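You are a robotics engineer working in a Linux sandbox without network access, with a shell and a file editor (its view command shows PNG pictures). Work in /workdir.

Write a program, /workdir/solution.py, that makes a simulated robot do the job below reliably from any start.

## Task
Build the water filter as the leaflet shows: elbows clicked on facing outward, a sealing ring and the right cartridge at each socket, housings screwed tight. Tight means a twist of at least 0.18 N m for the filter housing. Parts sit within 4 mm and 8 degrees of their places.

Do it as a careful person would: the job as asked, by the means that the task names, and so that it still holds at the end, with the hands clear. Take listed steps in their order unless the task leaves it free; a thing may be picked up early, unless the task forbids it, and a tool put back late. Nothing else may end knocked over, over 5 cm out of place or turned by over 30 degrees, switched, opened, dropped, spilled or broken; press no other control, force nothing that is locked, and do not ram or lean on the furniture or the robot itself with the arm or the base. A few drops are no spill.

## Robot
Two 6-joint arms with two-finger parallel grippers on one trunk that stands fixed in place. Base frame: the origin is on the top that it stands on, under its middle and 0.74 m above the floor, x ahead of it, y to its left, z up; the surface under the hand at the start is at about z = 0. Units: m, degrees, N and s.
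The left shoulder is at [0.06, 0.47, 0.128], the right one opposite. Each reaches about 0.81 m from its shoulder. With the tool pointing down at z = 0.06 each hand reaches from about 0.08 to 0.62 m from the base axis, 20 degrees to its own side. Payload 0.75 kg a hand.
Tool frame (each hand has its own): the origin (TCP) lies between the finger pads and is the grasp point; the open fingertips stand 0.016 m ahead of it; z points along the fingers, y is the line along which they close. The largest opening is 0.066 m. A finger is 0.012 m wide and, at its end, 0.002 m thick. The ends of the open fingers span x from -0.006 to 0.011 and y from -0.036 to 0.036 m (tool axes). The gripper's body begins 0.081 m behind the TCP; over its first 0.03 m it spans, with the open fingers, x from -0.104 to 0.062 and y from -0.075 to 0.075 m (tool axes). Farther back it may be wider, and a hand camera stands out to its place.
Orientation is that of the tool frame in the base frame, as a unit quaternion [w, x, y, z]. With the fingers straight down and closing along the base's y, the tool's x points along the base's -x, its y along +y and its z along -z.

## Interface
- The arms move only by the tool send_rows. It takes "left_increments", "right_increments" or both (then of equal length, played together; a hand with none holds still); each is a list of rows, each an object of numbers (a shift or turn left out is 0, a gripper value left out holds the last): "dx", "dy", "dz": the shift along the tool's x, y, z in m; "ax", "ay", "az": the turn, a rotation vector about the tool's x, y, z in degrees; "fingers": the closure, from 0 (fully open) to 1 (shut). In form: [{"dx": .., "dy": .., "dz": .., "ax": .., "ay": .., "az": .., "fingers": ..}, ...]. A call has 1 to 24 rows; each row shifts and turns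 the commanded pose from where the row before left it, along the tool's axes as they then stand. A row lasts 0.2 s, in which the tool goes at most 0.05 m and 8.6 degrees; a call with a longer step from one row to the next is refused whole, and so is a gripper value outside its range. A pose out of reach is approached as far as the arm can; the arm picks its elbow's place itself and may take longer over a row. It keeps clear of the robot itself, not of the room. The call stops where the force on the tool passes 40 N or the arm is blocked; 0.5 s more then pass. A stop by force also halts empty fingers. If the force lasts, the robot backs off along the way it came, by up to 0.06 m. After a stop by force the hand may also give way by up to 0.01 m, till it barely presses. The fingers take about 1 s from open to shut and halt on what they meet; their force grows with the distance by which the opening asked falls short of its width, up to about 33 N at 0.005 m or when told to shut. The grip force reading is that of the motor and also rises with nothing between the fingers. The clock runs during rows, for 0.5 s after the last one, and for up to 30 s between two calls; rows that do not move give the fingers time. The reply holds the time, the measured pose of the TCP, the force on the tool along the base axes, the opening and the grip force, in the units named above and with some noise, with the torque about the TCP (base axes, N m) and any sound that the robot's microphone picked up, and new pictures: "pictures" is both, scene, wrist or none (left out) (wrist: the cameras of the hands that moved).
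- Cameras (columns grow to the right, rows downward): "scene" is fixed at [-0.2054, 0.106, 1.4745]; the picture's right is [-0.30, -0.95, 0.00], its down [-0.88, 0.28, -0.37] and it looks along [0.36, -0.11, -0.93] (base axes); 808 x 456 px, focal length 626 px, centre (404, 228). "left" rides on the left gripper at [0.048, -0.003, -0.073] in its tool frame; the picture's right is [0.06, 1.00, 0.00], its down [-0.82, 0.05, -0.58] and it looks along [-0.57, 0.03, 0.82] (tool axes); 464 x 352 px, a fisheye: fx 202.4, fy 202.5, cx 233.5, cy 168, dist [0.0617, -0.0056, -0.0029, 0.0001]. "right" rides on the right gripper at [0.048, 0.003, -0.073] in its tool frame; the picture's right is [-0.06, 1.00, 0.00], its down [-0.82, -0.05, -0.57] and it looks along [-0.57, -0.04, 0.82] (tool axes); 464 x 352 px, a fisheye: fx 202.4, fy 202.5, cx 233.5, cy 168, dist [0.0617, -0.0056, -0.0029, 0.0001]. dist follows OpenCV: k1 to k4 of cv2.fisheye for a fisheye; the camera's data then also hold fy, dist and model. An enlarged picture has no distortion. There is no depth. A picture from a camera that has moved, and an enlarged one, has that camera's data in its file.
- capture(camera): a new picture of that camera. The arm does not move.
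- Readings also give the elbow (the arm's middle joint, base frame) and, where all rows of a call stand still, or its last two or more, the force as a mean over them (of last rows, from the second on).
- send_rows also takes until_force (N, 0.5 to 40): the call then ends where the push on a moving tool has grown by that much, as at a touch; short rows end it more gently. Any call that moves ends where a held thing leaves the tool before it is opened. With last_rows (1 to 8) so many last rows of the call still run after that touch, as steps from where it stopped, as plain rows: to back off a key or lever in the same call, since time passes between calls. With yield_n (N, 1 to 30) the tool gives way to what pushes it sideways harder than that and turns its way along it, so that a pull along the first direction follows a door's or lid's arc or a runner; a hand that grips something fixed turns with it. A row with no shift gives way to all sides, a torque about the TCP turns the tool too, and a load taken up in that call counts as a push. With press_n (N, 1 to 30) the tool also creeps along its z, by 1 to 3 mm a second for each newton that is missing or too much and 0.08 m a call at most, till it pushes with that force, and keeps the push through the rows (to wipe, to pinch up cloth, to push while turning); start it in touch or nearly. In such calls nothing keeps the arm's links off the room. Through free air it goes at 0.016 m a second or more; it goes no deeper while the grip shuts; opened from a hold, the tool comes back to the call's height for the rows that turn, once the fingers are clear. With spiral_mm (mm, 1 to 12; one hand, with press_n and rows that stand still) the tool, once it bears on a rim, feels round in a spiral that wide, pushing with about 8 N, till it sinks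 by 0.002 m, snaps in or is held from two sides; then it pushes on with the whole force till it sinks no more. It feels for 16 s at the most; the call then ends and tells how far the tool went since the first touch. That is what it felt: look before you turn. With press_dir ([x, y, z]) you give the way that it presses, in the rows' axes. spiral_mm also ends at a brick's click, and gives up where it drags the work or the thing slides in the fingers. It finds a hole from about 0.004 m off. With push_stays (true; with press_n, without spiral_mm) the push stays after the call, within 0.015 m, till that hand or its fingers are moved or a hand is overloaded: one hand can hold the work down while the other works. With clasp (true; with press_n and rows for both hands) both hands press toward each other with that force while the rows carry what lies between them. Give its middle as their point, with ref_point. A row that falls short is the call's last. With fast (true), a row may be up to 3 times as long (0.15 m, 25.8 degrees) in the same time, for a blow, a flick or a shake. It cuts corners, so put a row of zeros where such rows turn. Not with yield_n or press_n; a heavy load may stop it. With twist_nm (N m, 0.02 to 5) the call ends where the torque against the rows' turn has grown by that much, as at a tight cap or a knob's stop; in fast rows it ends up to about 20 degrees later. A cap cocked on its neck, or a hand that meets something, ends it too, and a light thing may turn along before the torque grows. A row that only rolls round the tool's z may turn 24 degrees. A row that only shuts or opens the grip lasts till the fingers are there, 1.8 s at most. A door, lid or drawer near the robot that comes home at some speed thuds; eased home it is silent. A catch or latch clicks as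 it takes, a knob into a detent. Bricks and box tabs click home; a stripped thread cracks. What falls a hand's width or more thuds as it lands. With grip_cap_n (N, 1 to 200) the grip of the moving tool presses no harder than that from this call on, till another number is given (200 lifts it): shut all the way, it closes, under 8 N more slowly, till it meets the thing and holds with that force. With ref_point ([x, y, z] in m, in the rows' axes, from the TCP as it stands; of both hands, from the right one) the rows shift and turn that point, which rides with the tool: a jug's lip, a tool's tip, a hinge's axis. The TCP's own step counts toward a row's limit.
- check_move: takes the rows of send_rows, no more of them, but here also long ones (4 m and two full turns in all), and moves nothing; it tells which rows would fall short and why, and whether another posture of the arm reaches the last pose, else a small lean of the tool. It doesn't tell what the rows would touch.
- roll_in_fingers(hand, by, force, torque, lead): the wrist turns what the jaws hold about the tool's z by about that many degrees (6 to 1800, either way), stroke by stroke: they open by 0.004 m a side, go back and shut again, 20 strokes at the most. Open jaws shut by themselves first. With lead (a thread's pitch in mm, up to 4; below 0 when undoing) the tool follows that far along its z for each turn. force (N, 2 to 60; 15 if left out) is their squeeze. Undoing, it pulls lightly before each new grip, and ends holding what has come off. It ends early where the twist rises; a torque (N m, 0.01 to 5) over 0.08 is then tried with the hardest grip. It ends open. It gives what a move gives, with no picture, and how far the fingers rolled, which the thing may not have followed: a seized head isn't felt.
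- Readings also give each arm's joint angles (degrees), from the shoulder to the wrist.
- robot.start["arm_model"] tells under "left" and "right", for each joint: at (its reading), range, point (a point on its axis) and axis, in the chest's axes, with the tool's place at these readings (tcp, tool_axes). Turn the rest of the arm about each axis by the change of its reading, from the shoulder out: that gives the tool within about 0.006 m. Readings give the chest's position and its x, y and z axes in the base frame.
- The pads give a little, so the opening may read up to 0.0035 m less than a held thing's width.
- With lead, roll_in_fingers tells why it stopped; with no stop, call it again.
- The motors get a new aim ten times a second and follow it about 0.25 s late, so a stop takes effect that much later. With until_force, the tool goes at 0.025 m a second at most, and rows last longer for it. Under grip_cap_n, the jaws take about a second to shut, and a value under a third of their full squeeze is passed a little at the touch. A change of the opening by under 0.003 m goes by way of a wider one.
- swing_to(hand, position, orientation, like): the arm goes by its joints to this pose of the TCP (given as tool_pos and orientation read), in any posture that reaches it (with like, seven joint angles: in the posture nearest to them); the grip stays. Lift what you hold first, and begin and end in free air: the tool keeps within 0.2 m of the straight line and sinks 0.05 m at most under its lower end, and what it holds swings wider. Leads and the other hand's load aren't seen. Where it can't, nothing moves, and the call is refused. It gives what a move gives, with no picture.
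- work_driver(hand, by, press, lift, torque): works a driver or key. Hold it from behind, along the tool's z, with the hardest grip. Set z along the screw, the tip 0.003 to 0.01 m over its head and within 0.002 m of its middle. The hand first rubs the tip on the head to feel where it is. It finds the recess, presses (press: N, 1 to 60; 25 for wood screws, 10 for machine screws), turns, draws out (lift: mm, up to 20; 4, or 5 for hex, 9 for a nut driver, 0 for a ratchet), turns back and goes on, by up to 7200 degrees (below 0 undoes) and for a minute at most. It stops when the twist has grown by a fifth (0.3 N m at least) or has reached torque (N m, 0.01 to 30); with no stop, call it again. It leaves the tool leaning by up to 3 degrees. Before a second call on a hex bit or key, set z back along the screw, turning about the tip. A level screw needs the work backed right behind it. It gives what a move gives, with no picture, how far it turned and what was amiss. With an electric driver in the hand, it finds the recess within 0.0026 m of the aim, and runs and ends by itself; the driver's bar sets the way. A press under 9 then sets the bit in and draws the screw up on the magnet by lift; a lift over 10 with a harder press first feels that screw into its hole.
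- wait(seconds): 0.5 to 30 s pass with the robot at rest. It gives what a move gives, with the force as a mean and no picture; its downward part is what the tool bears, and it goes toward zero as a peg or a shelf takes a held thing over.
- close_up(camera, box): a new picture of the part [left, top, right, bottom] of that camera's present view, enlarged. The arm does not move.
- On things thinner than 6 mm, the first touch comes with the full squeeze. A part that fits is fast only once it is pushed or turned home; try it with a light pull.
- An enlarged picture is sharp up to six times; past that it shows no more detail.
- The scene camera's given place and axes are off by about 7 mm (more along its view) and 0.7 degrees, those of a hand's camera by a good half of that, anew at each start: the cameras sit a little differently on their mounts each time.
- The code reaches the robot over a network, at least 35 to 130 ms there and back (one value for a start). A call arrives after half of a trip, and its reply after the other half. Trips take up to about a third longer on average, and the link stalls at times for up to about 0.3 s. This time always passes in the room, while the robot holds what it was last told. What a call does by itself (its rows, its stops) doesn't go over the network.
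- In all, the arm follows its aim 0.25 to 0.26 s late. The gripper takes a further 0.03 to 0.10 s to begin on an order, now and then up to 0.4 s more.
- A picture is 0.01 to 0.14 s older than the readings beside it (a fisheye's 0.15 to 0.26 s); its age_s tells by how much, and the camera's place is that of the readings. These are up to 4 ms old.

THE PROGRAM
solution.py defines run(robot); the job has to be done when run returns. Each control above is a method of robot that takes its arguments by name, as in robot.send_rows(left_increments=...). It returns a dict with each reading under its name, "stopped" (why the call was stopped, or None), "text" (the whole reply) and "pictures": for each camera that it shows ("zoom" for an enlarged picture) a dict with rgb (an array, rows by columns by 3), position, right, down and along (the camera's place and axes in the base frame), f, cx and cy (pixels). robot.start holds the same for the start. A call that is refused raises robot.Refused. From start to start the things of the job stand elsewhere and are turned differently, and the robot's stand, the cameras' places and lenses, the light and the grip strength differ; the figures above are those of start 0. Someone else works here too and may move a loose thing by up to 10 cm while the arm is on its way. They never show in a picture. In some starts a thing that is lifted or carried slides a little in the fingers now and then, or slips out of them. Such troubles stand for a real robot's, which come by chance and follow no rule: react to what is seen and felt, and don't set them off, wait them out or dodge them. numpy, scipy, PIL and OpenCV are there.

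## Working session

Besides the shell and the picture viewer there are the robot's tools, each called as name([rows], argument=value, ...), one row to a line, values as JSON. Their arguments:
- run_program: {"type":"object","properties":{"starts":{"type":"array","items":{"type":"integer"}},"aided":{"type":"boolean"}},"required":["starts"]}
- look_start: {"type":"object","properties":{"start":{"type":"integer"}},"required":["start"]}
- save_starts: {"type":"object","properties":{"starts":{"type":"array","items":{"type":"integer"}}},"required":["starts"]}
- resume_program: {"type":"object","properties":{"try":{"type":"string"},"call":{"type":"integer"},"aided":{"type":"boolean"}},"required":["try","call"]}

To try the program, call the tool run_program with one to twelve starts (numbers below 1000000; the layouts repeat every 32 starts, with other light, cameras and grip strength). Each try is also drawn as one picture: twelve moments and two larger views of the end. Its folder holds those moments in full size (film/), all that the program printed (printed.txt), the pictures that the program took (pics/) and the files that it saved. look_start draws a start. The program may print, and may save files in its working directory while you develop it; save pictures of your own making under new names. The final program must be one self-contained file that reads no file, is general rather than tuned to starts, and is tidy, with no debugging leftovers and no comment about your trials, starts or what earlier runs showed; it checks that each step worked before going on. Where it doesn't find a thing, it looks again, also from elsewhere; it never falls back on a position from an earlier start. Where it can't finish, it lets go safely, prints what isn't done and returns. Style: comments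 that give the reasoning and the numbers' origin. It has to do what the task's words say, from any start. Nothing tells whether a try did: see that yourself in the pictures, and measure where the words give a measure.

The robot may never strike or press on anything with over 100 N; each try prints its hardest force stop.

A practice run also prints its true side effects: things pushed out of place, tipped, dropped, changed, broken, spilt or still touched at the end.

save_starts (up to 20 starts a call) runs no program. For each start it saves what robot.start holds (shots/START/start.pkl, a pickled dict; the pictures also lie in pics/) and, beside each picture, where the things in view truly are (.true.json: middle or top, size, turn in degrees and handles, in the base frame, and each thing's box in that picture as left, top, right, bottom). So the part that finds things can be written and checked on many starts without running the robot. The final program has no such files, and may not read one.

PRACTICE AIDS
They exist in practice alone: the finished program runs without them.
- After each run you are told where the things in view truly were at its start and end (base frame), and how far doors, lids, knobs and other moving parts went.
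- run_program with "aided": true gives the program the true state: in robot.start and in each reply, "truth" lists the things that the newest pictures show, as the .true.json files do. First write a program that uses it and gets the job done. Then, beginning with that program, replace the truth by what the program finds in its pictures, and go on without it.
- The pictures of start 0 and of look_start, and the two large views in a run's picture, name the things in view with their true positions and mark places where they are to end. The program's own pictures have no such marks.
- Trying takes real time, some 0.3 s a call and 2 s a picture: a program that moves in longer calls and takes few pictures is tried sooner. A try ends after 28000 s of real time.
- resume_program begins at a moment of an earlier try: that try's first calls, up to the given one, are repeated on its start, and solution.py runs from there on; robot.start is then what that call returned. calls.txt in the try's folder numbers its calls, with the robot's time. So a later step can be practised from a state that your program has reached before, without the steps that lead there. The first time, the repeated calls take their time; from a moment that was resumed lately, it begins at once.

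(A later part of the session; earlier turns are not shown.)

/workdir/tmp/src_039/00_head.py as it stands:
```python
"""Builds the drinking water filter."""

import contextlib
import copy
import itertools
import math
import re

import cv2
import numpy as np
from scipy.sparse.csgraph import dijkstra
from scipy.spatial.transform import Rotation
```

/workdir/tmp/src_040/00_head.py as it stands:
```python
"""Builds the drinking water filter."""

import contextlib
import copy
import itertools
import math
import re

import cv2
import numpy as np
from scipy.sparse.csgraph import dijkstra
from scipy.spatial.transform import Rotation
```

```bash
cd /workdir/src; cat 70_bench.py 90_job.py
```

```text
# ---------------------------------------------------------------------------
# The workbench: what is known to stand on it, and looking it over.
# ---------------------------------------------------------------------------

# Poses of the right hand (x, y, z, azimuth, lean, roll) from which each spot of its half
# of the table shows from three sides or more. The left hand uses their mirror images.
LOOKOUTS = np.array([(0.27, -0.42, 0.37, 0, 20, 0), (0.3, -0.3, 0.37, 20, 15, 0), (0.2, -0.18, 0.28, 104, -15, 90),
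                     (0.32, -0.12, 0.29, 53, 0, 90), (0.38, -0.24, 0.29, 36, 0, 90), (0.38, -0.4, 0.28, 49, -15, -45),
                     (0.38, -0.54, 0.28, 28, -15, -45), (0.26, -0.48, 0.29, -43, -15, -45)])
# How a thing that stands flat on the table may be off its first guess.
FLAT = spread((0.01, 0.01, 0.001), (0.2, 0.2, 3))


class Bench:
    def __init__(self, robot):
        self.link = Link(robot)
        self.arms = [Arm(self.link, side) for side in SIDES]
        self.calibration = Calibration(self.arms)
        self.base, self.boards, self.leaflet = self.calibration.base, self.calibration.boards, None
        self.elbows = [Elbow("blue elbow", "blue"), Elbow("green elbow", "green")]
        self.rings = [Ring("sealing ring", "red") for _ in SOCKETS]
        self.cartridges = [Cartridge("sediment cartridge", "white"), Cartridge("carbon cartridge", "black"),
                           Cartridge("membrane cartridge", "blue")]
        self.housings = [Housing("filter housing", "white") for _ in SOCKETS]
        self.parts = self.elbows + self.rings + self.cartridges + self.housings
        self.surveyed = False
        self.random = np.random.default_rng(0)

    def other(self, arm):
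        return self.arms[1 - self.arms.index(arm)]

    def placed(self, but=()):
        """(part, pose) of the found parts that are in no hand."""
        held = [arm.holding for arm in self.arms]
        return [(part, part.pose if part.seat is None else self.base.pose @ part.seat) for part in self.parts
                if part.pose is not None and part not in held and part not in but]

    # -- What is in the way.

    def robot_blocks(self):
        """The mast between the arms, and the arms' stands."""
        stands = [Block(pose(arm.shoulder * [1, 1, 0]), 0.105, 0.05) for arm in self.arms]
        return [Block(pose((0, 0, 0.4)), 0.06, 0.4)] + stands

    def board_blocks(self):
        blocks = []
        for T in (board.pose for board in self.boards if board.found):
            blocks.append(Block(T @ pose((0, 0, BOARD[2] / 2)), *BOARD / 2))
            # The ribs run along whichever side of a board has a raised ring.
            ribs = [Block(T @ side @ pose((RIBS_OUT, 0, 0)), *RIBS_HALF, RIB_TOP) for side in headings(0, 360, 90)]
            for ring, at in self.placed():
                if ring in self.rings and ring.middle[2] > (BOARD[2] + RIB_TOP + ring.height) / 2:
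                    nearest = min(ribs, key=lambda block: abs(apply(block.into, at[:3, 3])[0]))
                    if nearest.distance(at[:3, 3]) < 0.02 and nearest not in blocks:
                        blocks.append(nearest)
        return blocks

    def blocks(self, but=()):
        """All that stands on the table."""
        blocks = self.robot_blocks()
        # Until it is found, the leaflet may be anywhere at the back of the table.
        blocks.append(Block(pose((0.65, 0, 0)), 0.17, 0.45, LEAFLET_TOP[2] + 0.01) if self.leaflet is None
                      else leaflet_block(self.leaflet))
        if not self.surveyed:
            return blocks + [Block(pose((0.4, 0, 0)), 0.3, 0.7, TALLEST)]
        blocks += base_blocks(self.base.pose) + self.board_blocks()
        return blocks + [block for part, T in self.placed(but) for block in blocks_at(T, part.cylinders())]

    def screens(self, but=()):
        """All that may hide a thing from a camera."""
        poses = self.placed(but) + [(arm.holding, arm.load) for arm in self.arms
                                    if arm.holding is not None and arm.holding not in but]
        screens = [block for part, T in poses for block in blocks_at(T, part.opaque())]
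        if self.base.found and self.base not in but:
            screens += base_blocks(self.base.pose)
        return screens

    def space(self, arm):
        other = self.other(arm)
        elbow, wrist, tool, _ = links(other.joints, other.origin)
        limbs = [rod(other.origin, elbow, 0.07), rod(elbow, wrist, 0.06), rod(wrist, tool[:3, 3], 0.11)]
        load = [] if arm.holding is None else [balls(apply(arm.in_hand, arm.holding.skin()), 0.002)]
        return Space(arm, self.blocks() + limbs, arm.width, *load)

    # -- Getting about.

    def travel(self, arm, tool):
        """Takes the arm to a tool pose through free air."""
        goal = arm.joints_for(tool)
        if not in_range(goal):
            raise NoWay(f"the {arm.side} arm cannot reach there")
        stopped = arm.follow(self.space(arm).route(goal))
        if not is_near(arm.tool, tool, 0.03, 8):
            raise NoWay(f"the {arm.side} arm fell short by {gap(arm.tool, tool)[0]:.3f} m ({stopped})")

    def visit(self, arm, tool):
        """Travels to a pose that is only one of many that would do; whether it got there."""
        try:
            self.travel(arm, tool)
        except NoWay:
            return False
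        return True

    def rest(self, arm):
        """Parks the hand high up near its shoulder, clear of the other arm and of the parts."""
        side = np.sign(arm.shoulder[1])
        tool = pose(arm.shoulder * [1, 1, 0] + [0.2, -0.06 * side, 0.3], leaning(-17 * side, 15))
        if not is_near(arm.tool, tool, 0.03, 20):
            self.travel(arm, tool)

    def viewpoints(self, arm, target, distances, leans, swings, rolls):
        """Free tool poses that show the target in the upper part of the picture, above the fingers."""
        azimuth, poses = heading(target - arm.origin), []
        sight = unit([-0.2, 0, 1])
        for distance, lean, swing, roll in itertools.product(distances, leans, swings, rolls):
            axes = leaning(azimuth + swing, lean, roll)
            poses.append(pose(target - axes @ (distance * sight + arm.nominal_mount[:3, 3]), axes))
        poses = np.array(poses)
        return poses[self.space(arm).clearance_at(poses) > MARGIN]

    # -- The base, and the calibration that rests on it.

    def base_in_sight(self, arm, tools):
        """For each tool pose, how many times as much of the base's outline would show as a sighting needs."""
        lens, screens, counts = arm.masked(arm.lens.at(arm.camera)), self.screens([self.base, arm.holding]), []
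        for tool in tools:
            load = [] if arm.holding is None else blocks_at(tool @ arm.in_hand, arm.holding.opaque())
            view = lens.at(tool @ arm.nominal_mount).behind(screens + load)
            points = apply(self.base.pose, visible_edges(view, base_outline, self.base.pose)[0])
            counts.append(view.shows(view.pixels(points)).sum())
        return np.array(counts) / Calibration.LEAST_POINTS

    def sight(self, arm, view, landmark, shift=0.0, degrees=0.0):
        """A landmark's pose as this view shows it, or None. It may have moved by about so much."""
        before = self.calibration.covariance.copy()
        landmark.loosen(shift, degrees)
        seen = self.calibration.sight(arm, view.behind(self.screens([landmark])), landmark)
        if seen is None:
            self.calibration.covariance = before
        return seen

    def look_by_landmark(self, arm, point):
        """A view whose pose is taken from the landmark next to the point, so that it agrees with the survey."""
        picture = arm.picture()
        marks = [mark for mark in (self.base, *self.boards) if mark.found]
        for mark in sorted(marks, key=lambda mark: np.linalg.norm(mark.pose[:3, 3] - point))[:2]:
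            seen = self.sight(arm, arm.view(picture), mark, 0.001, 0.3)
            if seen is not None:
                return arm.view(picture).at(mark.pose @ inv(seen) @ arm.camera)
        return arm.view(picture)

    def spot_base(self, shots, evidence):
        """Seeks the base afresh in pictures, each with the arm as it stood; whether it was found."""
        before = self.base.pose
        for T in itertools.chain(*evidence.proposals(base_outline, headings(0, 360, 3), 3, 2)):
            self.base.guess(T, 0.02, 5)
            nearest = sorted(shots, key=lambda shot: gap(shot[0].camera, T)[0])[:6]
            if sum(self.sight(arm, arm.view(picture), self.base) is not None for arm, picture in nearest):
                self.base.found = True
                return True
        self.base.guess(before, 0.002, 1)
        return False

    def find_base(self, arm):
        for target in ((0.27, -0.03, 0), (0.25, 0.1, 0), (0.25, -0.16, 0), (0.4, -0.03, 0), (0.15, -0.03, 0)):
            poses = self.viewpoints(arm, np.array(target), (0.4, 0.35), (10, 20, 30), (0, 20, -20), (0, 30, -30))
            if len(poses) and self.visit(arm, poses[0]):
                picture = arm.picture()
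                if self.spot_base([(arm, picture)], Evidence([arm.view(picture)])):
                    return
        raise Trouble("the filter base was not found")

    def calibrate(self, arm):
        """Views the base from postures as unlike each other as may be."""
        for _ in range(3):
            self.calibration.learn_mount(arm, arm.picture())
        for attempt in range(3):
            if attempt or not self.base.found:
                self.find_base(arm)
            poses = self.viewpoints(arm, self.base.pose[:3, 3], (0.29, 0.36), (-15, 0, 15, 30, 45),
                                    (-50, -25, 0, 25, 50), (-90, -45, 0, 45, 90))
            postures, chosen = arm.joints_for(poses) * [1, 1, 1, 1.5, 1.5, 0.5], []
            for _ in range(7):
                apart = np.linalg.norm(postures[:, None] - postures[chosen or [attempt]], axis=-1).min(1)
                chosen.append(int(apart.argmax()))
            sightings = [self.visit(arm, poses[k]) and self.sight(arm, arm.look(), self.base) is not None
                         for k in sorted(chosen, key=lambda k: postures[k, 5])]
            if sum(sightings) >= 4:
                return
        raise Trouble(f"the {arm.side} hand's camera could not be calibrated")

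    # -- Looking the table over.

    def look_round(self, scatter):
        """Pictures from all lookouts, each with the arm as it stood. With scatter, from somewhat elsewhere."""
        shots = []
        for arm in self.arms:
            side = -np.sign(arm.shoulder[1])
            for lookout in LOOKOUTS * [1, side, 1, side, 1, side]:
                tries = lookout + scatter * self.random.normal(size=(20, 6)) * [0.05, 0.05, 0.01, 15, 10, 30]
                poses = np.array([pose(each[:3], leaning(*each[3:])) for each in tries])
                poses = poses[self.space(arm).clearance_at(poses) > MARGIN]
                if len(poses) and self.visit(arm, poses[0]):
                    shots.append((arm.frozen(), arm.picture()))
            self.rest(arm)
        return shots

    def find_fixtures(self, shots):
        """Finds the base, the boards and the leaflet. The boards carry the calibration out to the table's sides."""
        views = [arm.view(picture) for arm, picture in shots]
        evidence = Evidence(views)
        nearest = sorted(shots, key=lambda shot: gap(shot[0].camera, self.base.pose)[0])[:6]
        self.base.loosen(0.001, 0.3)
        if not sum(self.sight(arm, arm.view(picture), self.base) is not None for arm, picture in nearest):
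            self.spot_base(shots, evidence)
        evidence.clear(base_blocks(self.base.pose))
        fits = [fit(showing(views, T[:3, 3], 8) or views, board_outline, T, FLAT, reaches=(5, 3, 2, 2))
                for T, in evidence.proposals(board_outline, headings(0, 90, 2), 4, 1)]
        for board, found in zip(self.boards, best_first(fits)):
            board.guess(found.pose, 0.01, 2)
            near = [shot for shot in shots if gap(shot[0].camera, found.pose)[0] < 0.47]
            sightings = [self.calibration.sight(arm, arm.view(picture), board) is not None for arm, picture in near]
            board.found = any(sightings) or found.support > 0.55
        evidence.clear(self.board_blocks(), 0.012)
        # The leaflet faces the robot, more or less.
        fits = [fit(showing(views, T[:3, 3], 8) or views, leaflet_outline, T, FLAT, reaches=(8, 5, 3, 2))
                for T, in evidence.proposals(leaflet_outline, headings(-120, -60, 1), 8, 1)]
        for found in best_first(fits)[:1]:
            if found.support > 0.55:
                self.leaflet = found.pose

    def find_parts(self, shots, last_seen):
        """Finds all parts that are not yet fitted, those that are easiest to tell first."""
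        for part in self.parts:
            if part.seat is None:
                part.pose = None
        views, base = [arm.view(picture) for arm, picture in shots], self.base.pose
        evidence = Evidence(views)
        evidence.clear(self.robot_blocks() + [Block(pose(arm.shoulder), 0.1, 0.1) for arm in self.arms], 0.015)
        evidence.clear([block for part, T in self.placed() for block in blocks_at(T, part.cylinders())], 0.003)
        evidence.clear([] if self.leaflet is None else [leaflet_block(self.leaflet)], 0)
        labels = [Block(base @ pose((c[0], LABEL_Y, SLAB[2])), *LABEL_HALF, 0.004) for c in SOCKETS]
        white, black, blue = self.cartridges
        for group, known in ((self.rings, []), (self.elbows[1:], []), ([blue], labels), (self.elbows[:1], []),
                             ([black], base_blocks(base)), (self.housings, []), ([white], [])):
            evidence.clear(known)
            missing = [part for part in group if part.pose is None]
            if missing:
                screens = self.screens()
                poses = sought(evidence, [view.behind(screens) for view in views], missing[0], len(missing),
                               [last_seen[part] for part in missing])
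                for part, T in zip(missing, poses):
                    part.pose = T
                    evidence.clear(blocks_at(T, part.cylinders()))

    def survey(self):
        """Looks the whole table over, and again from elsewhere while something is missing."""
        for arm in self.arms:
            self.rest(arm)
        again, self.surveyed, shots = self.surveyed, False, []
        last_seen = {part: part.pose for part in self.parts}
        for scatter in (again, True, True):
            shots += self.look_round(scatter)
            self.find_fixtures(shots)
            self.find_parts(shots, last_seen)
            if self.leaflet is not None and all(part.pose is not None for part in self.parts):
                break
        self.surveyed = True
# ---------------------------------------------------------------------------
# The job, in the leaflet's order.
# ---------------------------------------------------------------------------

ATTEMPTS = 7
# A picture that shows nothing of what is sought may also end in a fit that cannot be solved.
SETBACKS = (Trouble, ArithmeticError, LookupError, ValueError)


class Job:
    def __init__(self, robot):
        self.bench = Bench(robot)
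        self.hands = Fitting(self.bench)
        self.tight, self.is_checked = [], False

    def steps(self):
        """(the parts of which one is needed, its seat on the base) for each step."""
        bench = self.bench
        # The blue elbow goes on IN and the green one on OUT, each with its spout away from the other.
        steps = [([elbow], pose((*stem, elbow.level), rz(yaw)))
                 for elbow, stem, yaw in zip(bench.elbows, STEMS, (180, 0))]
        for parts in (bench.rings, bench.cartridges, bench.housings):
            seats = [pose((*socket, parts[0].level)) for socket in SOCKETS]
            # The farthest socket comes first, so that the hand need not reach over what it has fitted.
            for k in np.argsort([-apply(bench.base.pose, seat[:3, 3])[0] for seat in seats]):
                steps.append(([parts[k]] if parts is bench.cartridges else parts, seats[k]))
        return steps

    def prepare(self):
        bench = self.bench
        for arm in bench.arms:
            bench.rest(arm)
        for arm in bench.arms:
            bench.calibrate(arm)
            bench.rest(arm)
        bench.survey()

    def recover(self):
        self.hands.planner.shunned.append(self.hands.aim)
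        # The mishap may have nudged the base.
        self.bench.base.loosen(0.003, 1)
        for arm in self.bench.arms:
            self.hands.free_hand(arm)
        self.bench.survey()

    def fit(self, parts, seat):
        """Brings whichever of the loose parts is easiest to handle to the seat."""
        hands, goal = self.hands, self.bench.base.pose @ seat
        loose = [part for part in parts if part.pose is not None and part.seat is None]
        if not loose:
            raise Trouble(f"no {parts[0].name} was found")
        # After a mishap one may lie on the seat, in the way of the others or even as it should.
        there = [part for part in loose if np.linalg.norm(part.middle - apply(goal, part.centroid)) < 0.03]
        part = min(there or loose, key=lambda part: hands.planner.plan(part, seat, direct_only=True).cost)
        if there and part.kind != "elbow":
            lies = part.pose
            if hands.is_seated(part, seat):
                part.seat = seat
                return
            part.pose = lies
        hands.inspect(part)
        hands.make_room(part)
        for _ in range(6):
            move = hands.choose_move(part, seat)
            if not hands.pick(part, move):
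                continue
            if move.stage is None:
                return self.confirm(part, hands.insert(move.arm, seat), move.arm)
            hands.set_down(move.arm, [move.stage])
        raise Trouble(f"the {part.name} gets no nearer to its place")

    def confirm(self, part, seat, arm):
        if part.kind == "elbow":
            # It has clicked, so it is on its stem, whichever way it faces.
            part.seat = seat
            self.hands.face_outward(part, arm)
        elif self.hands.is_seated(part, seat, arm):
            part.seat = seat
        else:
            raise Trouble(f"the {part.name} does not sit right")

    def screw(self, housing):
        arm = self.hands.screw(housing)
        self.confirm(housing, shifted(housing.seat, -THREAD * Z), arm)
        self.tight.append(housing)

    def fitted(self, parts, seat):
        """The one of the parts that has been fitted there, or None."""
        return next((part for part in parts if part.seat is not None and gap(part.seat, seat)[0] < 0.02), None)

    def is_done(self, parts, seat):
        part = self.fitted(parts, seat)
        return part is not None and (part.kind != "housing" or part in self.tight)

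    def do(self, parts, seat):
        if self.fitted(parts, seat) is None:
            self.fit(parts, seat)
        if not self.is_done(parts, seat):
            self.screw(self.fitted(parts, seat))

    def persist(self, step, *arguments):
        """Tries a step until it works, with the hands cleared and the table looked over anew in between."""
        for attempt in range(ATTEMPTS):
            try:
                if attempt and step != self.prepare:
                    self.recover()
                return step(*arguments)
            except SETBACKS as setback:
                print(f"Setback: {setback}.")
        raise Trouble(f"{ATTEMPTS} attempts at a step have failed")

    def build(self):
        self.persist(self.prepare)
        for parts, seat in self.steps():
            self.persist(self.do, parts, seat)
        # A passing finger may have turned or loosened an elbow since it was fitted.
        for elbow in self.bench.elbows:
            self.persist(self.hands.face_outward, elbow)
        self.is_checked = self.bench.link.clicks >= len(self.bench.elbows)

    def finish(self):
        for arm in self.bench.arms:
            try:
                self.hands.free_hand(arm)
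                self.bench.rest(arm)
            except SETBACKS as setback:
                print(f"The {arm.side} hand could not be cleared: {setback}.")
        undone = [parts[0].name for parts, seat in self.steps() if not self.is_done(parts, seat)]
        undone += [] if self.is_checked else ["making sure that the elbows are latched and face outward"]
        print(f"Not done: {', '.join(undone)}." if undone else "The filter is built.")


def run(robot):
    job = Job(robot)
    try:
        job.build()
    except Trouble as trouble:
        print(f"Giving up: {trouble}.")
    finally:
        job.finish()
```

```bash
cd /workdir/src; cat 60_find.py 75_plan.py
```

```text
# ---------------------------------------------------------------------------
# Finding things anywhere on the table.
# ---------------------------------------------------------------------------

COLOURS = ("red", "green", "blue", "black", "white")


def ramp(values, low, high):
    return np.clip((values - low) / (high - low), 0, 1)


def colour_shares(log, usual):
    """How much each pixel has of each of the COLOURS, against the picture's usual colour.

    Against that, rings read about 0.7 in red, elbows 0.4 in green or 0.9 in blue, and carbon 1.3 darker."""
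    r, g, b = np.moveaxis(log - usual, -1, 0)
    red, green, blue = ramp(r - g, 0.2, 0.45), ramp(g - (r + b) / 2, 0.12, 0.3), ramp(b - r, 0.4, 0.65)
    plain = 1 - np.maximum(red, np.maximum(green, blue))
    light = (r + g + b) / 3
    return np.stack([red, green, blue, plain * ramp(-light, 0.75, 1.1), plain * ramp(light, -0.3, 0.1)], -1)


class Evidence:
    """What some views together show at each point over the table: level edges and colours.

    Each view is spread along its rays. What truly is at a point adds up over the views, and the rest blurs."""

    STEP, TOP = 0.004, 0.144

    def __init__(self, views):
        self.origin = np.array([TABLE_X[0], TABLE_Y[0], 0.0])
        nx, ny, nz = np.ceil((np.array([TABLE_X[1], TABLE_Y[1], self.TOP]) - self.origin) / self.STEP).astype(int)
        sums = np.zeros((nz, nx, ny, 3 + len(COLOURS)), np.float32)
        for view in views:
            plan, corner, cell = self.plan(view)
            for k in range(nz):
                # A higher level shows the same rays, drawn together toward the camera.
                scale = view.eye[2] / (view.eye[2] - k * self.STEP)
                x, y = (view.eye[:2] + scale * (self.origin - view.eye)[:2] - corner) / cell
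                size = scale * self.STEP / cell
                sums[k] += cv2.warpAffine(plan, np.array([[size, 0, y], [0, size, x]]), (ny, nx),
                                          flags=cv2.INTER_LINEAR | cv2.WARP_INVERSE_MAP)
        # A point that only one view shows, and that at a slant, counts for little.
        self.channels = np.ascontiguousarray(np.moveaxis(sums[..., 1:] / (sums[..., :1] + 0.4), -1, 0))

    @staticmethod
    def plan(view, cell=0.002):
        """The view laid flat on the table: weight, then edge direction and colours times that weight."""
        span = np.arange(-1.5 * view.eye[2], 1.5 * view.eye[2], cell)
        places = np.stack(np.meshgrid(view.eye[0] + span, view.eye[1] + span, [0.0], indexing="ij"), -1)[:, :, 0]
        pixels = view.pixels(places)
        shown = cv2.erode(view.shows(pixels).astype(np.uint8), np.ones((5, 5)))
        weight = shown * ramp(-unit(places - view.eye)[..., 2], 0.55, 0.9)
        log = view.sample(view.blurred(0.7), pixels)
        along_x, along_y = np.gradient(cv2.GaussianBlur(log, (0, 0), 1.3), axis=(0, 1))
        # Squaring the gradient as a complex number makes a step count the same whichever side is lighter.
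        edge = ((along_x + 1j * along_y) ** 2).mean(-1)
        edge /= np.abs(edge) + 0.015 ** 2
        usual = np.median(log[weight > 0.5], 0)
        layers = np.dstack([np.ones_like(weight), edge.real, edge.imag, colour_shares(log, usual)])
        return (layers * weight[..., None]).astype(np.float32), places[0, 0, :2], cell

    def clear(self, blocks, margin=0.005):
        """Forgets what shows at things that are already known."""
        for block in blocks:
            reach = block.reach + margin
            low = np.maximum((block.centre - reach - self.origin) / self.STEP, 0).astype(int)
            high = np.maximum((block.centre + reach - self.origin) / self.STEP + 2, 0).astype(int)
            part = self.channels[:, low[2]:high[2], low[0]:high[0], low[1]:high[1]]
            cells = np.moveaxis(np.indices(part.shape[1:])[[1, 2, 0]], 0, -1) + low
            part[:, block.distance(self.origin + self.STEP * cells) < margin] = 0

    def summed(self, channel, points, weights):
        """For each place on the table, the weighted mean of a channel at these points from there."""
        _, nx, ny = self.channels[channel].shape
        # In the flattened volume a step in space is one fixed step, which makes this quick.
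        flat, total = self.channels[channel].ravel(), np.zeros(nx * ny, np.float32)
        for first, weight in zip(np.rint(points / self.STEP).astype(int) @ [ny, 1, nx * ny], weights):
            if 0 <= first <= len(flat) - len(total):
                total = cv2.scaleAdd(flat[first:first + len(total)], float(weight), total, total)
        return total.reshape(nx, ny) / len(points)

    def score(self, shape, T, colour, core):
        """How well each place on the table suits a shape that rests there as in T."""
        points, directions, _ = shape(apply(inv(T), 0.6 * Z)).arrays()
        pick = np.linspace(0, len(points) - 1, min(len(points), 60)).astype(int)
        points, directions = apply(T, points[pick]), directions[pick] @ T[:3, :3].T
        across = -(directions[:, 0] + 1j * directions[:, 1]) ** 2
        edges = self.summed(0, points, across.real) + self.summed(1, points, across.imag)
        if colour is None:
            return edges
        share = self.summed(2 + COLOURS.index(colour), apply(T, core), np.ones(len(core)))
        # Sheen on the table looks white too, so that white things are told mainly by their edges.
        return edges * ramp(share, 0, 0.4) if colour == "white" else share * (0.5 + edges)

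    def proposals(self, shape, rests, places, poses, colour=None, core=None):
        """For each of the likeliest places, its likeliest poses."""
        scores = np.array([self.score(shape, T, colour, core) for T in rests])
        best, result = scores.max(0), []
        peaks = np.argwhere((best >= cv2.dilate(best, np.ones((9, 9)))) & (best > max(0.1, 0.2 * best.max())))
        for peak in peaks[np.argsort(-best[tuple(peaks.T)])[:places]]:
            low = np.maximum(peak - 4, 0)
            window = scores[:, low[0]:peak[0] + 5, low[1]:peak[1] + 5]
            result.append([])
            for k in np.argsort(-window.max((1, 2)))[:poses]:
                cell = low + np.unravel_index(window[k].argmax(), window[k].shape)
                result[-1].append(shifted(rests[k], self.origin + self.STEP * np.r_[cell, 0]))
        return result


def headings(*degrees):
    return [pose(axes=rz(yaw)) for yaw in range(*degrees)]


def showing(views, point, count):
    """The nearest views that show a point."""
    views = [view for view in views if view.shows(view.pixels(point[None]))[0] and not view.screened(point[None])[0]]
    return sorted(views, key=lambda view: np.linalg.norm(view.eye - point))[:count]


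def part_spread(part, shift, degrees):
    """Covariance of a part's pose about its middle."""
    return part.unspun(spread_about(np.eye(4), spread(shift, degrees), pose(part.centroid)))


def colour_match(views, part, T):
    """How much the part's core would show its colour in these views."""
    shares, channel = [], COLOURS.index(part.colour)
    for view in views:
        pixels = view.pixels(apply(T, part.core()))
        usual = np.median(view.log[view.free][::20], 0)
        shares += list(colour_shares(view.sample(view.log, pixels), usual)[view.shows(pixels), channel])
    return np.mean(shares) if shares else 0.0


def agreement(views, shape, T, reaches=(3, 2)):
    """The support for a pose when each view may be off by what the calibration leaves over."""
    fits = [fit([view], shape, T, spread(0.0015, 0.7), reaches=reaches) for view in views]
    return sum(each.count for each in fits) / max(sum(each.visible for each in fits), 1)


def best_fit(views, part, starts, reaches=(4, 3)):
    """The best fit of a part to several views, from any of these starting poses."""
    loose = part_spread(part, 0.005, 10)
    rough = best_first(fit(views, part.outline, T, loose, reaches=reaches) for T in starts)
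    fits = [fit(views, part.outline, each.pose, loose, reaches=(3, 2, 2)) for each in rough[:5]
            if each.support > rough[0].support - 0.12]
    for each in fits:
        each.support = agreement(views, part.outline, each.pose, (*reaches[1:], 2))
    return best_first(fits)[0]


def orientation(views, part):
    """The best fit of any of a part's alternative poses to enlarged views.

    From postures so unlike each other the cameras disagree by up to 10 mm, so each
    view is slid to suit, and the fit tells how the part is turned but not where it is."""
    def centred(T):
        return [view.slid((T - search(view, part.outline, T, spread(0.006, 0.01)))[:3, 3]) for view in views]

    def reconciled(slid, T, *passes):
        for reaches in passes:
            slid = [view.slid((T - fit([view], part.outline, T, spread(0.004, 0.01), reaches=reaches).pose)[:3, 3])
                    for view in slid]
            found = fit(slid, part.outline, T, part_spread(part, 0.002, 10), reaches=reaches[1:])
            T = found.pose
        return found

    # Some 1.2 pixels to the millimetre let the first fits reach far enough.
    scales = [view.focal[0] / np.linalg.norm(view.eye - part.middle) for view in views]
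    views = [view.shrunk(max(1, round(scale / 1200))) for view, scale in zip(views, scales)]
    first = centred(part.pose)
    rough = best_first(reconciled(first, T, (8, 5, 3)) for T in part.alternatives())
    return best_first(reconciled(centred(each.pose), each.pose, (5, 3, 2), (3, 2, 2)) for each in rough[:8])[0]


def sought(evidence, views, part, count, last_seen):
    """The poses of up to so many parts like this one. They are sought first where they were last seen."""
    places, fits = 14 if part.colour == "white" else 3 + count, []
    proposals = evidence.proposals(part.sketch, part.rests(), places, 4, part.colour, part.core())
    for starts in [[T] for T in last_seen if T is not None] + proposals:
        near = showing(views, apply(starts[0], part.centroid), 5)
        if len(near) < 2:
            continue
        found = best_fit(near, part, starts)
        if found.support > part.least_support and colour_match(near, part, found.pose) > part.least_colour:
            fits.append(found)
        if sum(each.support > part.least_support + 0.15 for each in apart(fits, part)) >= count:
            break
    return [each.pose for each in apart(fits, part)[:count]]


def apart(fits, part):
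    """The fits, best first, without those that share their place with a better one."""
    kept = []
    for found in best_first(fits):
        core = apply(found.pose, np.vstack([part.core(), part.centroid]))
        if all(block.distance(core).min() > 0 for other in kept for block in blocks_at(other.pose, part.cylinders())):
            kept.append(found)
    return kept
# ---------------------------------------------------------------------------
# Choosing arm and grip, and where to stand a part in between.
# ---------------------------------------------------------------------------

# The hand comes to a part, and leaves it, along the fingers from this far back.
STAND_OFF = 0.055
# A part is lifted this far before it is carried, which takes it off any peg or stem.
LIFT = 0.04
# And it clears what is on the base by this much before it is lowered.
HEADROOM = 0.012
# A grip is ruled out where the hand would come nearer than this to something.
LEAST_GAP = 0.0002
# Coming down off the middle lets one finger into a narrow gap beside the part.
ASIDES = [pose(y * Y) for y in (0, 0.003, -0.003)]


def usable(part, grips):
    """The grips that keep the body of the hand off the part."""
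    blocks = blocks_at(np.eye(4), part.cylinders())
    centres, radii = HAND_BALLS[:, :3], HAND_BALLS[:, 3]
    return np.array([T for T in grips if all((block.distance(apply(T, centres)) > radii).all() for block in blocks)])


class Move:
    """Taking a part at rest with a grip, to set it down at stage or, if that is None, to fit it."""

    def __init__(self, cost, arm=None, rest=None, grip_pose=None, lift=LIFT, stage=None):
        self.cost, self.arm, self.rest, self.grip, self.lift, self.stage = cost, arm, rest, grip_pose, lift, stage


class Planner:
    # Taking and putting each have a merit of 2 at best, so that a perfect move costs 1.5.
    MOVE_COST = 5.5

    def __init__(self, bench):
        self.bench = bench
        # Tool poses at which something went wrong.
        self.shunned = []

    def merits(self, arm, part, rests, grips, lift, least_gap, but=()):
        """How well each grip (columns) suits the part at each resting pose (rows); -inf where it won't do.

        The hand must get there and away with open fingers, close them, and be able to rise by lift."""
        tools = (rests[:, None] @ grips).reshape(-1, 4, 4)
        closed = finger_balls(2 * part.radius)
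        space = Space(arm, self.bench.blocks([part, *but]), part.opening, closed[closed[:, 2] > -0.005])
        lean = np.degrees(np.arccos(np.clip(-tools[:, 2, 2], -1, 1)))
        slant = np.degrees(np.arcsin(np.clip(tools[:, 2, 1], -1, 1)))
        # The tool's x points up where the camera is above the hand; below it, it sees more of the work.
        merit = -(lean / 50) ** 2 - (slant / 18) ** 2 - np.clip(tools[:, 2, 0], 0, 1)
        for T in self.shunned:
            alike = (np.abs(tools[:, :3, 1] @ T[:3, 1]) > 0.97) & (tools[:, :3, 2] @ T[:3, 2] > 0.93)
            merit -= 2 * (alike & (np.linalg.norm(tools[:, :3, 3] - T[:3, 3], axis=1) < 0.015))
        alive = np.flatnonzero((lean < 85) & (np.abs(slant) < 38))
        worst, home = np.full(len(tools), np.inf), arm.joints_for(tools)
        for back, up in ((0, 0), (0, lift), (STAND_OFF, 0), (0.02, 0), (0, lift / 2)):
            q = arm.joints_for(pose((0, 0, up)) @ backed(tools[alive], back))
            gaps = np.where(np.abs(q - home[alive]).max(1) < 60, space.clearance(q), -1)
            slack = np.minimum(q - LOWEST, HIGHEST - q).min(1)
            # Gaps are known to about 2 mm, so one that is smaller may be none.
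            ease = np.minimum(gaps / 0.012, 1) + np.minimum(gaps / 0.002 - 1, 0) + np.minimum(slack / 15, 1)
            worst[alive] = np.minimum(worst[alive], ease)
            alive = alive[gaps > least_gap]
        result = np.full(len(tools), -np.inf)
        result[alive] = merit[alive] + worst[alive]
        return result.reshape(len(rests), len(grips))

    def table(self, part, T, grips, lift=LIFT, least_gap=LEAST_GAP, but=()):
        """Merits by arm, by likeness of the pose, and by grip."""
        rests = part.likenesses(T)
        return np.array([self.merits(arm, part, rests, grips, lift, least_gap, but) for arm in self.bench.arms])

    def taking_merits(self, part, grips, lift=LIFT, least_gap=LEAST_GAP, but=()):
        """Such a table for each of the ASIDES, where the part rests now."""
        return np.array([self.table(part, part.grounded(), grips @ aside, lift, least_gap, but) - 0.4 * (k > 0)
                         for k, aside in enumerate(ASIDES)])

    def blocker(self, part):
        """A loose part that had better be moved away before this one is gripped, or None."""
        def ease(part, but=()):
            return self.taking_merits(part, usable(part, part.grips() + part.makeshift_grips()), but=but).max()

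        def distance(other):
            return np.linalg.norm(other.middle - part.middle)

        # A grip with a merit of 0 leans by some 50 degrees or passes within 2 mm of something.
        now = ease(part)
        if now > 0:
            return None
        loose = [other for other, _ in self.bench.placed([part]) if other.seat is None and distance(other) < 0.2]
        near = [other for other in sorted(loose, key=distance)[:4] if ease(other) > now]
        for others in (others for count in (1, 2, 3) for others in itertools.combinations(near, count)):
            if ease(part, others) > now + 2.5 * len(others):
                return others[0]
        return None

    def free_spots(self, part, room, count):
        """Places on the bare table with this much room round them, spread out and near the part's way."""
        bench = self.bench
        places = grid((0.08, 0.62, 19), (-0.55, 0.45, 34), (0.006, 0.006, 1))
        free = np.min([block.distance(places + z * Z) for block in bench.blocks([part]) for z in (0, 0.06)], 0)
        reach = np.min([np.abs(np.linalg.norm(places - arm.shoulder, axis=1) - 0.4) for arm in bench.arms], 0)
        detour = segment_distance(places, part.middle, bench.base.pose[:3, 3])
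        merit, spots = np.where(free > room, np.minimum(free - room, 0.07) - 0.3 * reach - 0.1 * detour, -np.inf), []
        while len(spots) < count and merit.max() > -np.inf:
            spots.append(places[merit.argmax()] * [1, 1, 0])
            merit[np.linalg.norm(places - spots[-1], axis=1) < 0.09] = -np.inf
        return spots

    def stages(self, part, lying):
        """Poses in which the part may be set down on the table."""
        if lying:
            attitudes = [rz(yaw) @ tipped for yaw in range(0, 360, 45) for tipped in part.lying]
            spots = self.free_spots(part, part.height / 2 + 0.035, 3)
        else:
            attitudes = [rz(yaw) for yaw in (range(0, 360, 45) if len(part.spins) == 1 else [0])]
            spots = self.free_spots(part, part.radius + 0.03, 8 if len(attitudes) == 1 else 4)
        return [shifted(part.resting(axes), spot) for spot in spots for axes in attitudes]

    def fitting_merits(self, part, seat, grips):
        """The merits by arm and grip at the seat. A tall part's foot only shows if the camera is well off its axis."""
        cameras = grips @ self.bench.arms[0].nominal_mount[:, 3]
        blind = 3 * ramp(-np.hypot(cameras[:, 0], cameras[:, 1]), -0.045, -0.025) * (part.height > 0.05)
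        goal = shifted(self.bench.base.pose @ seat, part.drop * Z)
        return self.table(part, goal, grips, part.clears + HEADROOM).max(1) - blind

    def plan(self, part, seat, direct_only=False):
        """The first move of the cheapest way to the seat or, if that is None, to some free spot.

        Poorer grips are tried if there is no such way, and at last those that may brush something."""
        move = self.plan_with(usable(part, part.grips()), part, seat, LEAST_GAP, direct_only)
        for least_gap in (LEAST_GAP, -0.003):
            if move.arm is None and not direct_only:
                move = self.plan_with(usable(part, part.grips() + part.makeshift_grips()), part, seat, least_gap, False)
        return move

    def plan_with(self, grips, part, seat, least_gap, direct_only):
        is_over_socket = any(np.linalg.norm((part.middle - apply(self.bench.base.pose, (*socket, 0)))[:2]) < 0.03
                             for socket in SOCKETS)
        lift = max(LIFT, (part.clears + HEADROOM) * is_over_socket)
        taking = self.taking_merits(part, grips, lift, least_gap)
        if taking.max() == -np.inf:
            return Move(np.inf)
        # Stop 0 is where it rests, stop 1 its seat, and the others are places to stand it in between.
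        stages, tables = [None, None], [taking.max((0, 2))]
        tables.append(np.zeros_like(tables[0]) if seat is None else self.fitting_merits(part, seat, grips))
        # More ways of setting it down are tried only while the best way so far is a poor one.
        for lying, good_enough in ((None, 3.7), (False, 8), (True, 0)):
            if lying is not None:
                more = self.stages(part, lying)
                stages += more
                tables += [self.table(part, shifted(T, part.drop * Z), grips).max(1) for T in more]
            flat = np.array(tables).reshape(len(tables), -1)
            costs = self.MOVE_COST - np.array([(row + flat).max(1) for row in flat])
            if seat is None:
                costs[0, 1] = np.inf
            path = shortest_path(costs)
            cost = np.inf if path is None else costs[path[:-1], path[1:]].sum()
            if direct_only or cost < good_enough:
                break
        if path is None:
            return Move(cost)
        k, g = np.unravel_index((tables[0] + tables[path[1]]).argmax(), tables[0].shape)
        aside, likeness = np.unravel_index(taking[:, k, :, g].argmax(), taking[:, k, :, g].shape)
        rest = part.likenesses(part.grounded())[likeness]
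        return Move(cost, self.bench.arms[k], rest, grips[g] @ ASIDES[aside], lift, stages[path[1]])

    def best_pose(self, arm, goals, lift):
        """Among poses for the held part and their likenesses, the one that suits the hand best."""
        part, poses = arm.holding, np.vstack([arm.holding.likenesses(T) for T in goals])
        # The grip is never quite the one that was planned, which the hand's model has some room for.
        # Where the fingertips stand out below the part, it may also be let go from a little higher.
        for drop in part.drop + np.array([0, 0.005, 0.01]):
            merits = self.merits(arm, part, pose(drop * Z) @ poses, inv(arm.in_hand)[None], lift, -0.004)[:, 0]
            if merits.max() > -np.inf:
                return poses[merits.argmax()]
        raise Trouble(f"the {part.name} sits badly in the hand")
```

```bash
cd /workdir/src; cat 00_head.py; sed -n 150,412p 30_shapes.py
```

```text
"""Builds the drinking water filter: two elbows, then three each of sealing rings, cartridges and housings.

The arms' readings are off by millimetres and degrees, so all aiming is done with the hands' cameras:
the outlines of the base and the parts are fitted to their pictures, and each sighting of the base
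or a board refines a model of the arms' errors. A part is looked at before it is gripped, in the
hand, and once it is fitted. Where a step goes wrong, the hands are cleared, the table is looked
over anew and the step is tried again."""

import contextlib
import copy
import itertools
import math
import re

import cv2
import numpy as np
from scipy.sparse.csgraph import dijkstra
from scipy.spatial.transform import Rotation
    def is_in_doubt(self):
        return self.tilt > 20 and not self.is_reversible

    def alternatives(self):
        """The poses that a wide picture may confuse with the one that was found."""
        return [self.pose, self.pose @ pose((0, 0, self.height), rx(180))]

    def likenesses(self, T):
        """The poses that look the same as T."""
        ends = [T, T @ pose((0, 0, self.height), rx(180))] if self.is_reversible else [T]
        return np.vstack([end @ self.spins for end in ends])

    def solids(self):
        """Corner points of its convex pieces."""
        return [lathe((self.radius, 0), (self.radius, self.height))]

    def cylinders(self):
        """(pose of the middle, radius, half length) of the pieces to keep clear of."""
        return [(pose((0, 0, self.height / 2)), self.radius, self.height / 2)]

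    def opaque(self):
        """The cylinders that hide what is behind them."""
        return self.cylinders()

    def skin(self):
        """Points on the surface, to test it against other things."""
        return np.vstack([apply(T, circle(r, z, n=10)) for T, r, half in self.cylinders()
                          for z in np.linspace(-half, half, 2 + int(half / 0.012))])

    def core(self):
        """Points well inside, which show the part's colour from every side."""
        return np.vstack([apply(T, circle(0.45 * r, z, n=4)) for T, r, half in self.cylinders()
                          for z in np.linspace(0.005 - half, half - 0.005, 2 + int(half / 0.012))])

    def unspun(self, covariance):
        """A covariance of its pose, without the spin about its axis if it is round."""
        keep = np.r_[np.ones(5), 1 if len(self.spins) == 1 else 0.001]
        return covariance * np.outer(keep, keep)

    def gripped(self, grip_pose):
        """Corner points of the pieces that come between the fingers."""
        return np.vstack(self.solids())

    def makeshift_grips(self):
        """Poorer grips, for where none of the proper ones will do."""
        return []

    def sketch(self, eye):
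        """The edges that stay put when it is seen from various sides above."""
        return self.outline(eye)

    def resting(self, axes, level=0.0):
        """The pose with these axes that lies on the level, its middle over the origin."""
        middle, lowest = axes @ self.centroid, (np.vstack(self.solids()) @ axes[2]).min()
        return pose((-middle[0], -middle[1], level - lowest), axes)

    def grounded(self):
        """Its pose, set onto the nearest level that it may rest on, unless that is too far below."""
        gaps = np.array(self.attitudes[0][1]) - apply(self.pose, np.vstack(self.solids()))[:, 2].min()
        least = min(gaps, key=abs)
        return shifted(self.pose, least * Z * (least > -0.006))

    def rests(self):
        """The ways it may lie about: on the table, a board or the base, or leaning on an edge of one."""
        return [self.resting(rz(yaw) @ tipped, level) for tipped, levels, yaws in self.attitudes
                for level in levels for yaw in yaws]


class Elbow(Part):
    """Its spout points along x."""

    kind = "elbow"
    radius, height, opening = 0.0093, 0.031, 0.044
    spins, least_support, least_colour = SPINS[:1], 0.48, 0.72
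    # On its foot, either side or its top; bridging from the foot's rim to the spout's end; or on its back.
    attitudes = [(tipped, LEVELS, range(0, 360, 20)) for tipped in (*map(rx, range(0, 360, 90)), ry(46), ry(-90))]
    lying = [rx(90), rx(270)]
    # The click takes 8 to 10 N.
    entry = clears = STEM_TOP - SLAB[2]
    push = 13
    SPOUT = pose((0, 0, 0.0221), ry(90))
    SPOUT_RADIUS, SPOUT_BORE, SPOUT_END, COLLET_RADIUS, COLLET_END = 0.0071, 0.0033, 0.021, 0.0062, 0.0239
    BODY = lathe((0.0086, 0), (radius, 0.001), (radius, 0.0266), (0.0089, 0.0282), (0.008, 0.0297), (0.0066, 0.0307),
                 (0.0049, height))
    ARM = apply(SPOUT, lathe((SPOUT_RADIUS, 0), (SPOUT_RADIUS, SPOUT_END - 0.0007), (0.0064, SPOUT_END)))
    COLLET = apply(SPOUT, lathe((COLLET_RADIUS, SPOUT_END), (COLLET_RADIUS, COLLET_END)))
    centroid = np.array([0.0035, 0, 0.017])
    is_in_doubt = True

    def alternatives(self):
        turns = [rz(yaw) @ tipped for tipped, _, yaws in self.attitudes for yaw in yaws]
        return [self.pose] + [pose(self.middle - axes @ self.centroid, axes) for axes in turns]

    def solids(self):
        return [self.BODY, self.ARM, self.COLLET]

    def cylinders(self):
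        half = self.COLLET_END / 2
        return super().cylinders() + [(self.SPOUT @ pose((0, 0, half)), self.SPOUT_RADIUS, half)]

    def grips(self):
        """Across the body, askew by no more than the fingers clear the spout; from spout to back; or by the foot.

        On its side it rests on the spout, which tips it by 6 degrees and leaves little room for the fingertips."""
        middle = self.SPOUT[:3, 3] + X * (self.COLLET_END - self.radius) / 2
        leans, sides = range(-90, 91, 10), (90, -90)
        return ([grip((0, 0, 0.021), side + askew, lean, 0.007)
                 for side in (0, 180) for askew in (-12, 0, 12) for lean in leans]
                + [grip(middle, side + askew, lean, 0.0035)
                   for side in sides for askew in (-5, 5) for lean in range(-130, 131, 10)]
                + [grip((0, 0, 0.005), side, lean, 0.004) for side in sides for lean in range(120, 241, 10)])

    def gripped(self, grip_pose):
        is_by_foot = apply(grip_pose, TIP * Z)[2] < 0.012
        return self.BODY if is_by_foot else super().gripped(grip_pose)

    def makeshift_grips(self):
        """From top to foot, to take it away from a board's edge."""
        return [grip(Z * self.height / 2, side + askew, 90, 0.005, roll)
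                for side in (90, -90) for askew in (-20, 0, 20) for roll in (90, -90)]

    def outline(self, eye):
        edges = Edges(eye)
        kind = BLUE_INSIDE if self.colour == "blue" else GREEN_INSIDE
        towards = unit(eye - self.SPOUT[:3, 3])
        collet_in_front = [self.COLLET] if towards[0] > 0.2 else []
        edges.silhouette(self.BODY, kind, 0.001, [self.ARM] + collet_in_front)
        edges.silhouette(self.ARM, kind, 0.001, [self.BODY] + collet_in_front)
        edges.silhouette(self.COLLET, ANY, 0.001, [] if collet_in_front else [self.BODY, self.ARM])
        if towards[0] > 0.4:
            edges.silhouette(apply(self.SPOUT, circle(self.SPOUT_BORE, self.COLLET_END)), DARK_INSIDE, 0.001)
        if towards[2] < -0.5:
            edges.silhouette(circle(STEM_RADIUS), DARK_INSIDE, 0.001)
        return edges


class Ring(Part):
    kind = "ring"
    radius, height, is_reversible = 0.0285, 0.005, True
    attitudes = [(ry(0), LEVELS + (RIB_TOP, SOCKET_TOP), [0]), (ry(15), LEVELS, range(0, 360, 45)),
                 (ry(30), LEVELS, range(0, 360, 45))]
    lying = []
    # The fingertips reach below the ring, and would meet the slab before it does.
    entry = clears = SOCKET_TOP - SLAB[2]
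    drop = 0.004
    BORE, BEVEL = 0.0235, 0.001
    OUTSIDE = lathe((radius - BEVEL, 0), (radius, BEVEL), (radius, height - BEVEL), (radius - BEVEL, height))
    INSIDE = circle(BORE + BEVEL), circle(BORE, BEVEL), circle(BORE, height - BEVEL), circle(BORE + BEVEL, height)

    def opaque(self):
        middle = pose(((self.radius + self.BORE) / 2, 0, self.height / 2), rx(90))
        return [(T @ middle, self.height / 2, 0.01) for T in SPINS[::3]]

    def core(self):
        return circle((self.radius + self.BORE) / 2, self.height / 2, n=16)

    def grips(self):
        return [grip((0, 0, self.height / 2), 0, lean, 0.005) for lean in range(-30, 41, 10)]

    def makeshift_grips(self):
        """With the very tips, when it lies flat on something."""
        return [grip((0, 0, self.height / 2), 0, lean, 0.0018 - 0.004 * math.sin(math.radians(abs(lean))))
                for lean in range(-20, 21, 10)]

    def outline(self, eye):
        edges = Edges(eye)
        edges.silhouette(self.OUTSIDE, RED_INSIDE, 0.002)
        # The hole is what shows through all of the inner edges.
        for edge in self.INSIDE:
            others = [other for other in self.INSIDE if other is not edge]
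            edges.silhouette(edge, -RED_INSIDE, 0.002, where=lambda p: np.all([covered(p, o, eye) for o in others], 0))
        return edges


class Cartridge(Part):
    kind = "cartridge"
    radius, height, opening, is_reversible = 0.0159, 0.105, 0.043, True
    attitudes = [(ry(0), LEVELS, [0]), (ry(90), LEVELS, range(0, 180, 8)), (ry(82), [0], range(0, 360, 8)),
                 (ry(72), [0], range(0, 360, 8))]
    entry = clears = SPIGOT_TOP - SLAB[2]
    push = 4
    BORE, PLEATS_RADIUS, END_CAP = 0.0057, 0.0154, 0.005

    def __init__(self, name, colour):
        super().__init__(name, colour)
        self.least_support, self.least_colour = (0.75, 0.0) if colour == "white" else (0.6, 0.35)

    def grips(self):
        return [grip((0, 0, self.height - 0.018), 0, lean, 0.011) for lean in range(-90, 91, 10)]

    def makeshift_grips(self):
        """By the middle, and less deep, where both ends lie too close to something."""
        return [grip(self.centroid, 0, side * lean, 0.006) for side in (1, -1) for lean in (70, 90)]

    def outline(self, eye):
        edges = Edges(eye)
        kind = {"blue": BLUE_INSIDE, "black": DARK_INSIDE, "white": ANY}[self.colour]
        points, directions = along_loop(rim_of(self.solids()[0], eye), 0.002)
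        on_pleats = (points[:, 2] > self.END_CAP) & (points[:, 2] < self.height - self.END_CAP)
        points[on_pleats, :2] *= self.PLEATS_RADIUS / self.radius
        edges.add(points, directions, kind)
        for z, outward in ((0, -1), (self.height, 1)):
            if outward * (eye[2] - z) > 0.02:
                edges.silhouette(circle(self.BORE, z, n=24), DARK_INSIDE, 0.0015)
        return edges


class Housing(Part):
    """A clear tube between an open collar at the foot and a closed cap on top."""

    kind = "housing"
    radius, height = 0.0277, 0.125
    # Its white collar hardly shows against the white base.
    seen = 0.62
    attitudes = ([(ry(tilt), LEVELS + (0.043, SOCKET_TOP), [0]) for tilt in (0, 180)]
                 + [(ry(90), LEVELS[:2], range(0, 360, 8))]
                 + [(ry(tilt), [0], range(0, 360, 8)) for tilt in (76, 84, 96, 104)])
    # It rests on the thread until it is turned, and has to pass over the cartridge.
    level, push = 0.043, 5
    entry, clears = SOCKET_TOP - level, SLAB[2] + Cartridge.height - level
    BORE, TUBE_RADIUS, COLLAR_TOP, CAP_FOOT, CAP_RADIUS = 0.0238, 0.026, 0.0148, 0.1058, 0.0275
    COLLAR = lathe((radius, 0), (radius, COLLAR_TOP))
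    CAP = lathe((CAP_RADIUS, CAP_FOOT), (CAP_RADIUS, height - 0.0036), (CAP_RADIUS - 0.0032, height - 0.0003))

    def opaque(self):
        return [(pose((0, 0, (low + high) / 2)), self.radius, (high - low) / 2)
                for low, high in ((0, self.COLLAR_TOP), (self.CAP_FOOT, self.height))]

    def core(self):
        return circle(0.016, (self.CAP_FOOT + self.height) / 2, n=8)

    def grips(self):
        return [grip((0, 0, 0.11), 0, lean, 0.012) for lean in range(-90, 91, 10)]

    def makeshift_grips(self):
        """By the tube, and less deep, where the cap lies too close to a wall or the leaflet."""
        return [grip((0, 0, z), 0, side * lean, 0.007) for z in (0.03, 0.06, 0.09)
                for side in (1, -1) for lean in (70, 90, 110)]

    def sketch(self, eye):
        """Lying, it shows best by the tops of its two white bands and the sides of its tube."""
        if abs(unit(eye)[2]) > 0.7:
            return self.outline(eye)
        edges, up = Edges(eye), unit(eye * [1, 1, 0])
        for z in (0, self.COLLAR_TOP, self.CAP_FOOT, self.height - 0.001):
            edges.silhouette(circle(self.radius, z), ANY, 0.006, where=lambda p: p @ up > 0.6 * self.radius)
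        for side in (1, -1):
            points = side * self.TUBE_RADIUS * cross(up, Z) + np.linspace(0.03, 0.09, 6)[:, None] * Z
            edges.add(points, np.tile(Z, (6, 1)), ANY)
        return edges

    def outline(self, eye):
        edges = Edges(eye)
        cap_is_nearer = eye[2] > self.height / 2
        edges.silhouette(self.CAP, ANY, 0.003, [] if cap_is_nearer else [self.COLLAR])
        edges.silhouette(self.COLLAR, ANY, 0.003, [self.CAP] if cap_is_nearer else [])
        if eye[2] > self.COLLAR_TOP + 0.01:
            edges.silhouette(circle(self.BORE, self.COLLAR_TOP), ANY, 0.003, [self.CAP])
            edges.silhouette(circle(self.radius, self.COLLAR_TOP), ANY, 0.003, [self.CAP],
                             where=lambda p: unit(p[:, :2]) @ unit(eye[:2]) > 0.5)
        elif eye[2] < -0.01:
            edges.silhouette(circle(self.BORE, 0), ANY, 0.003)
        return edges
```

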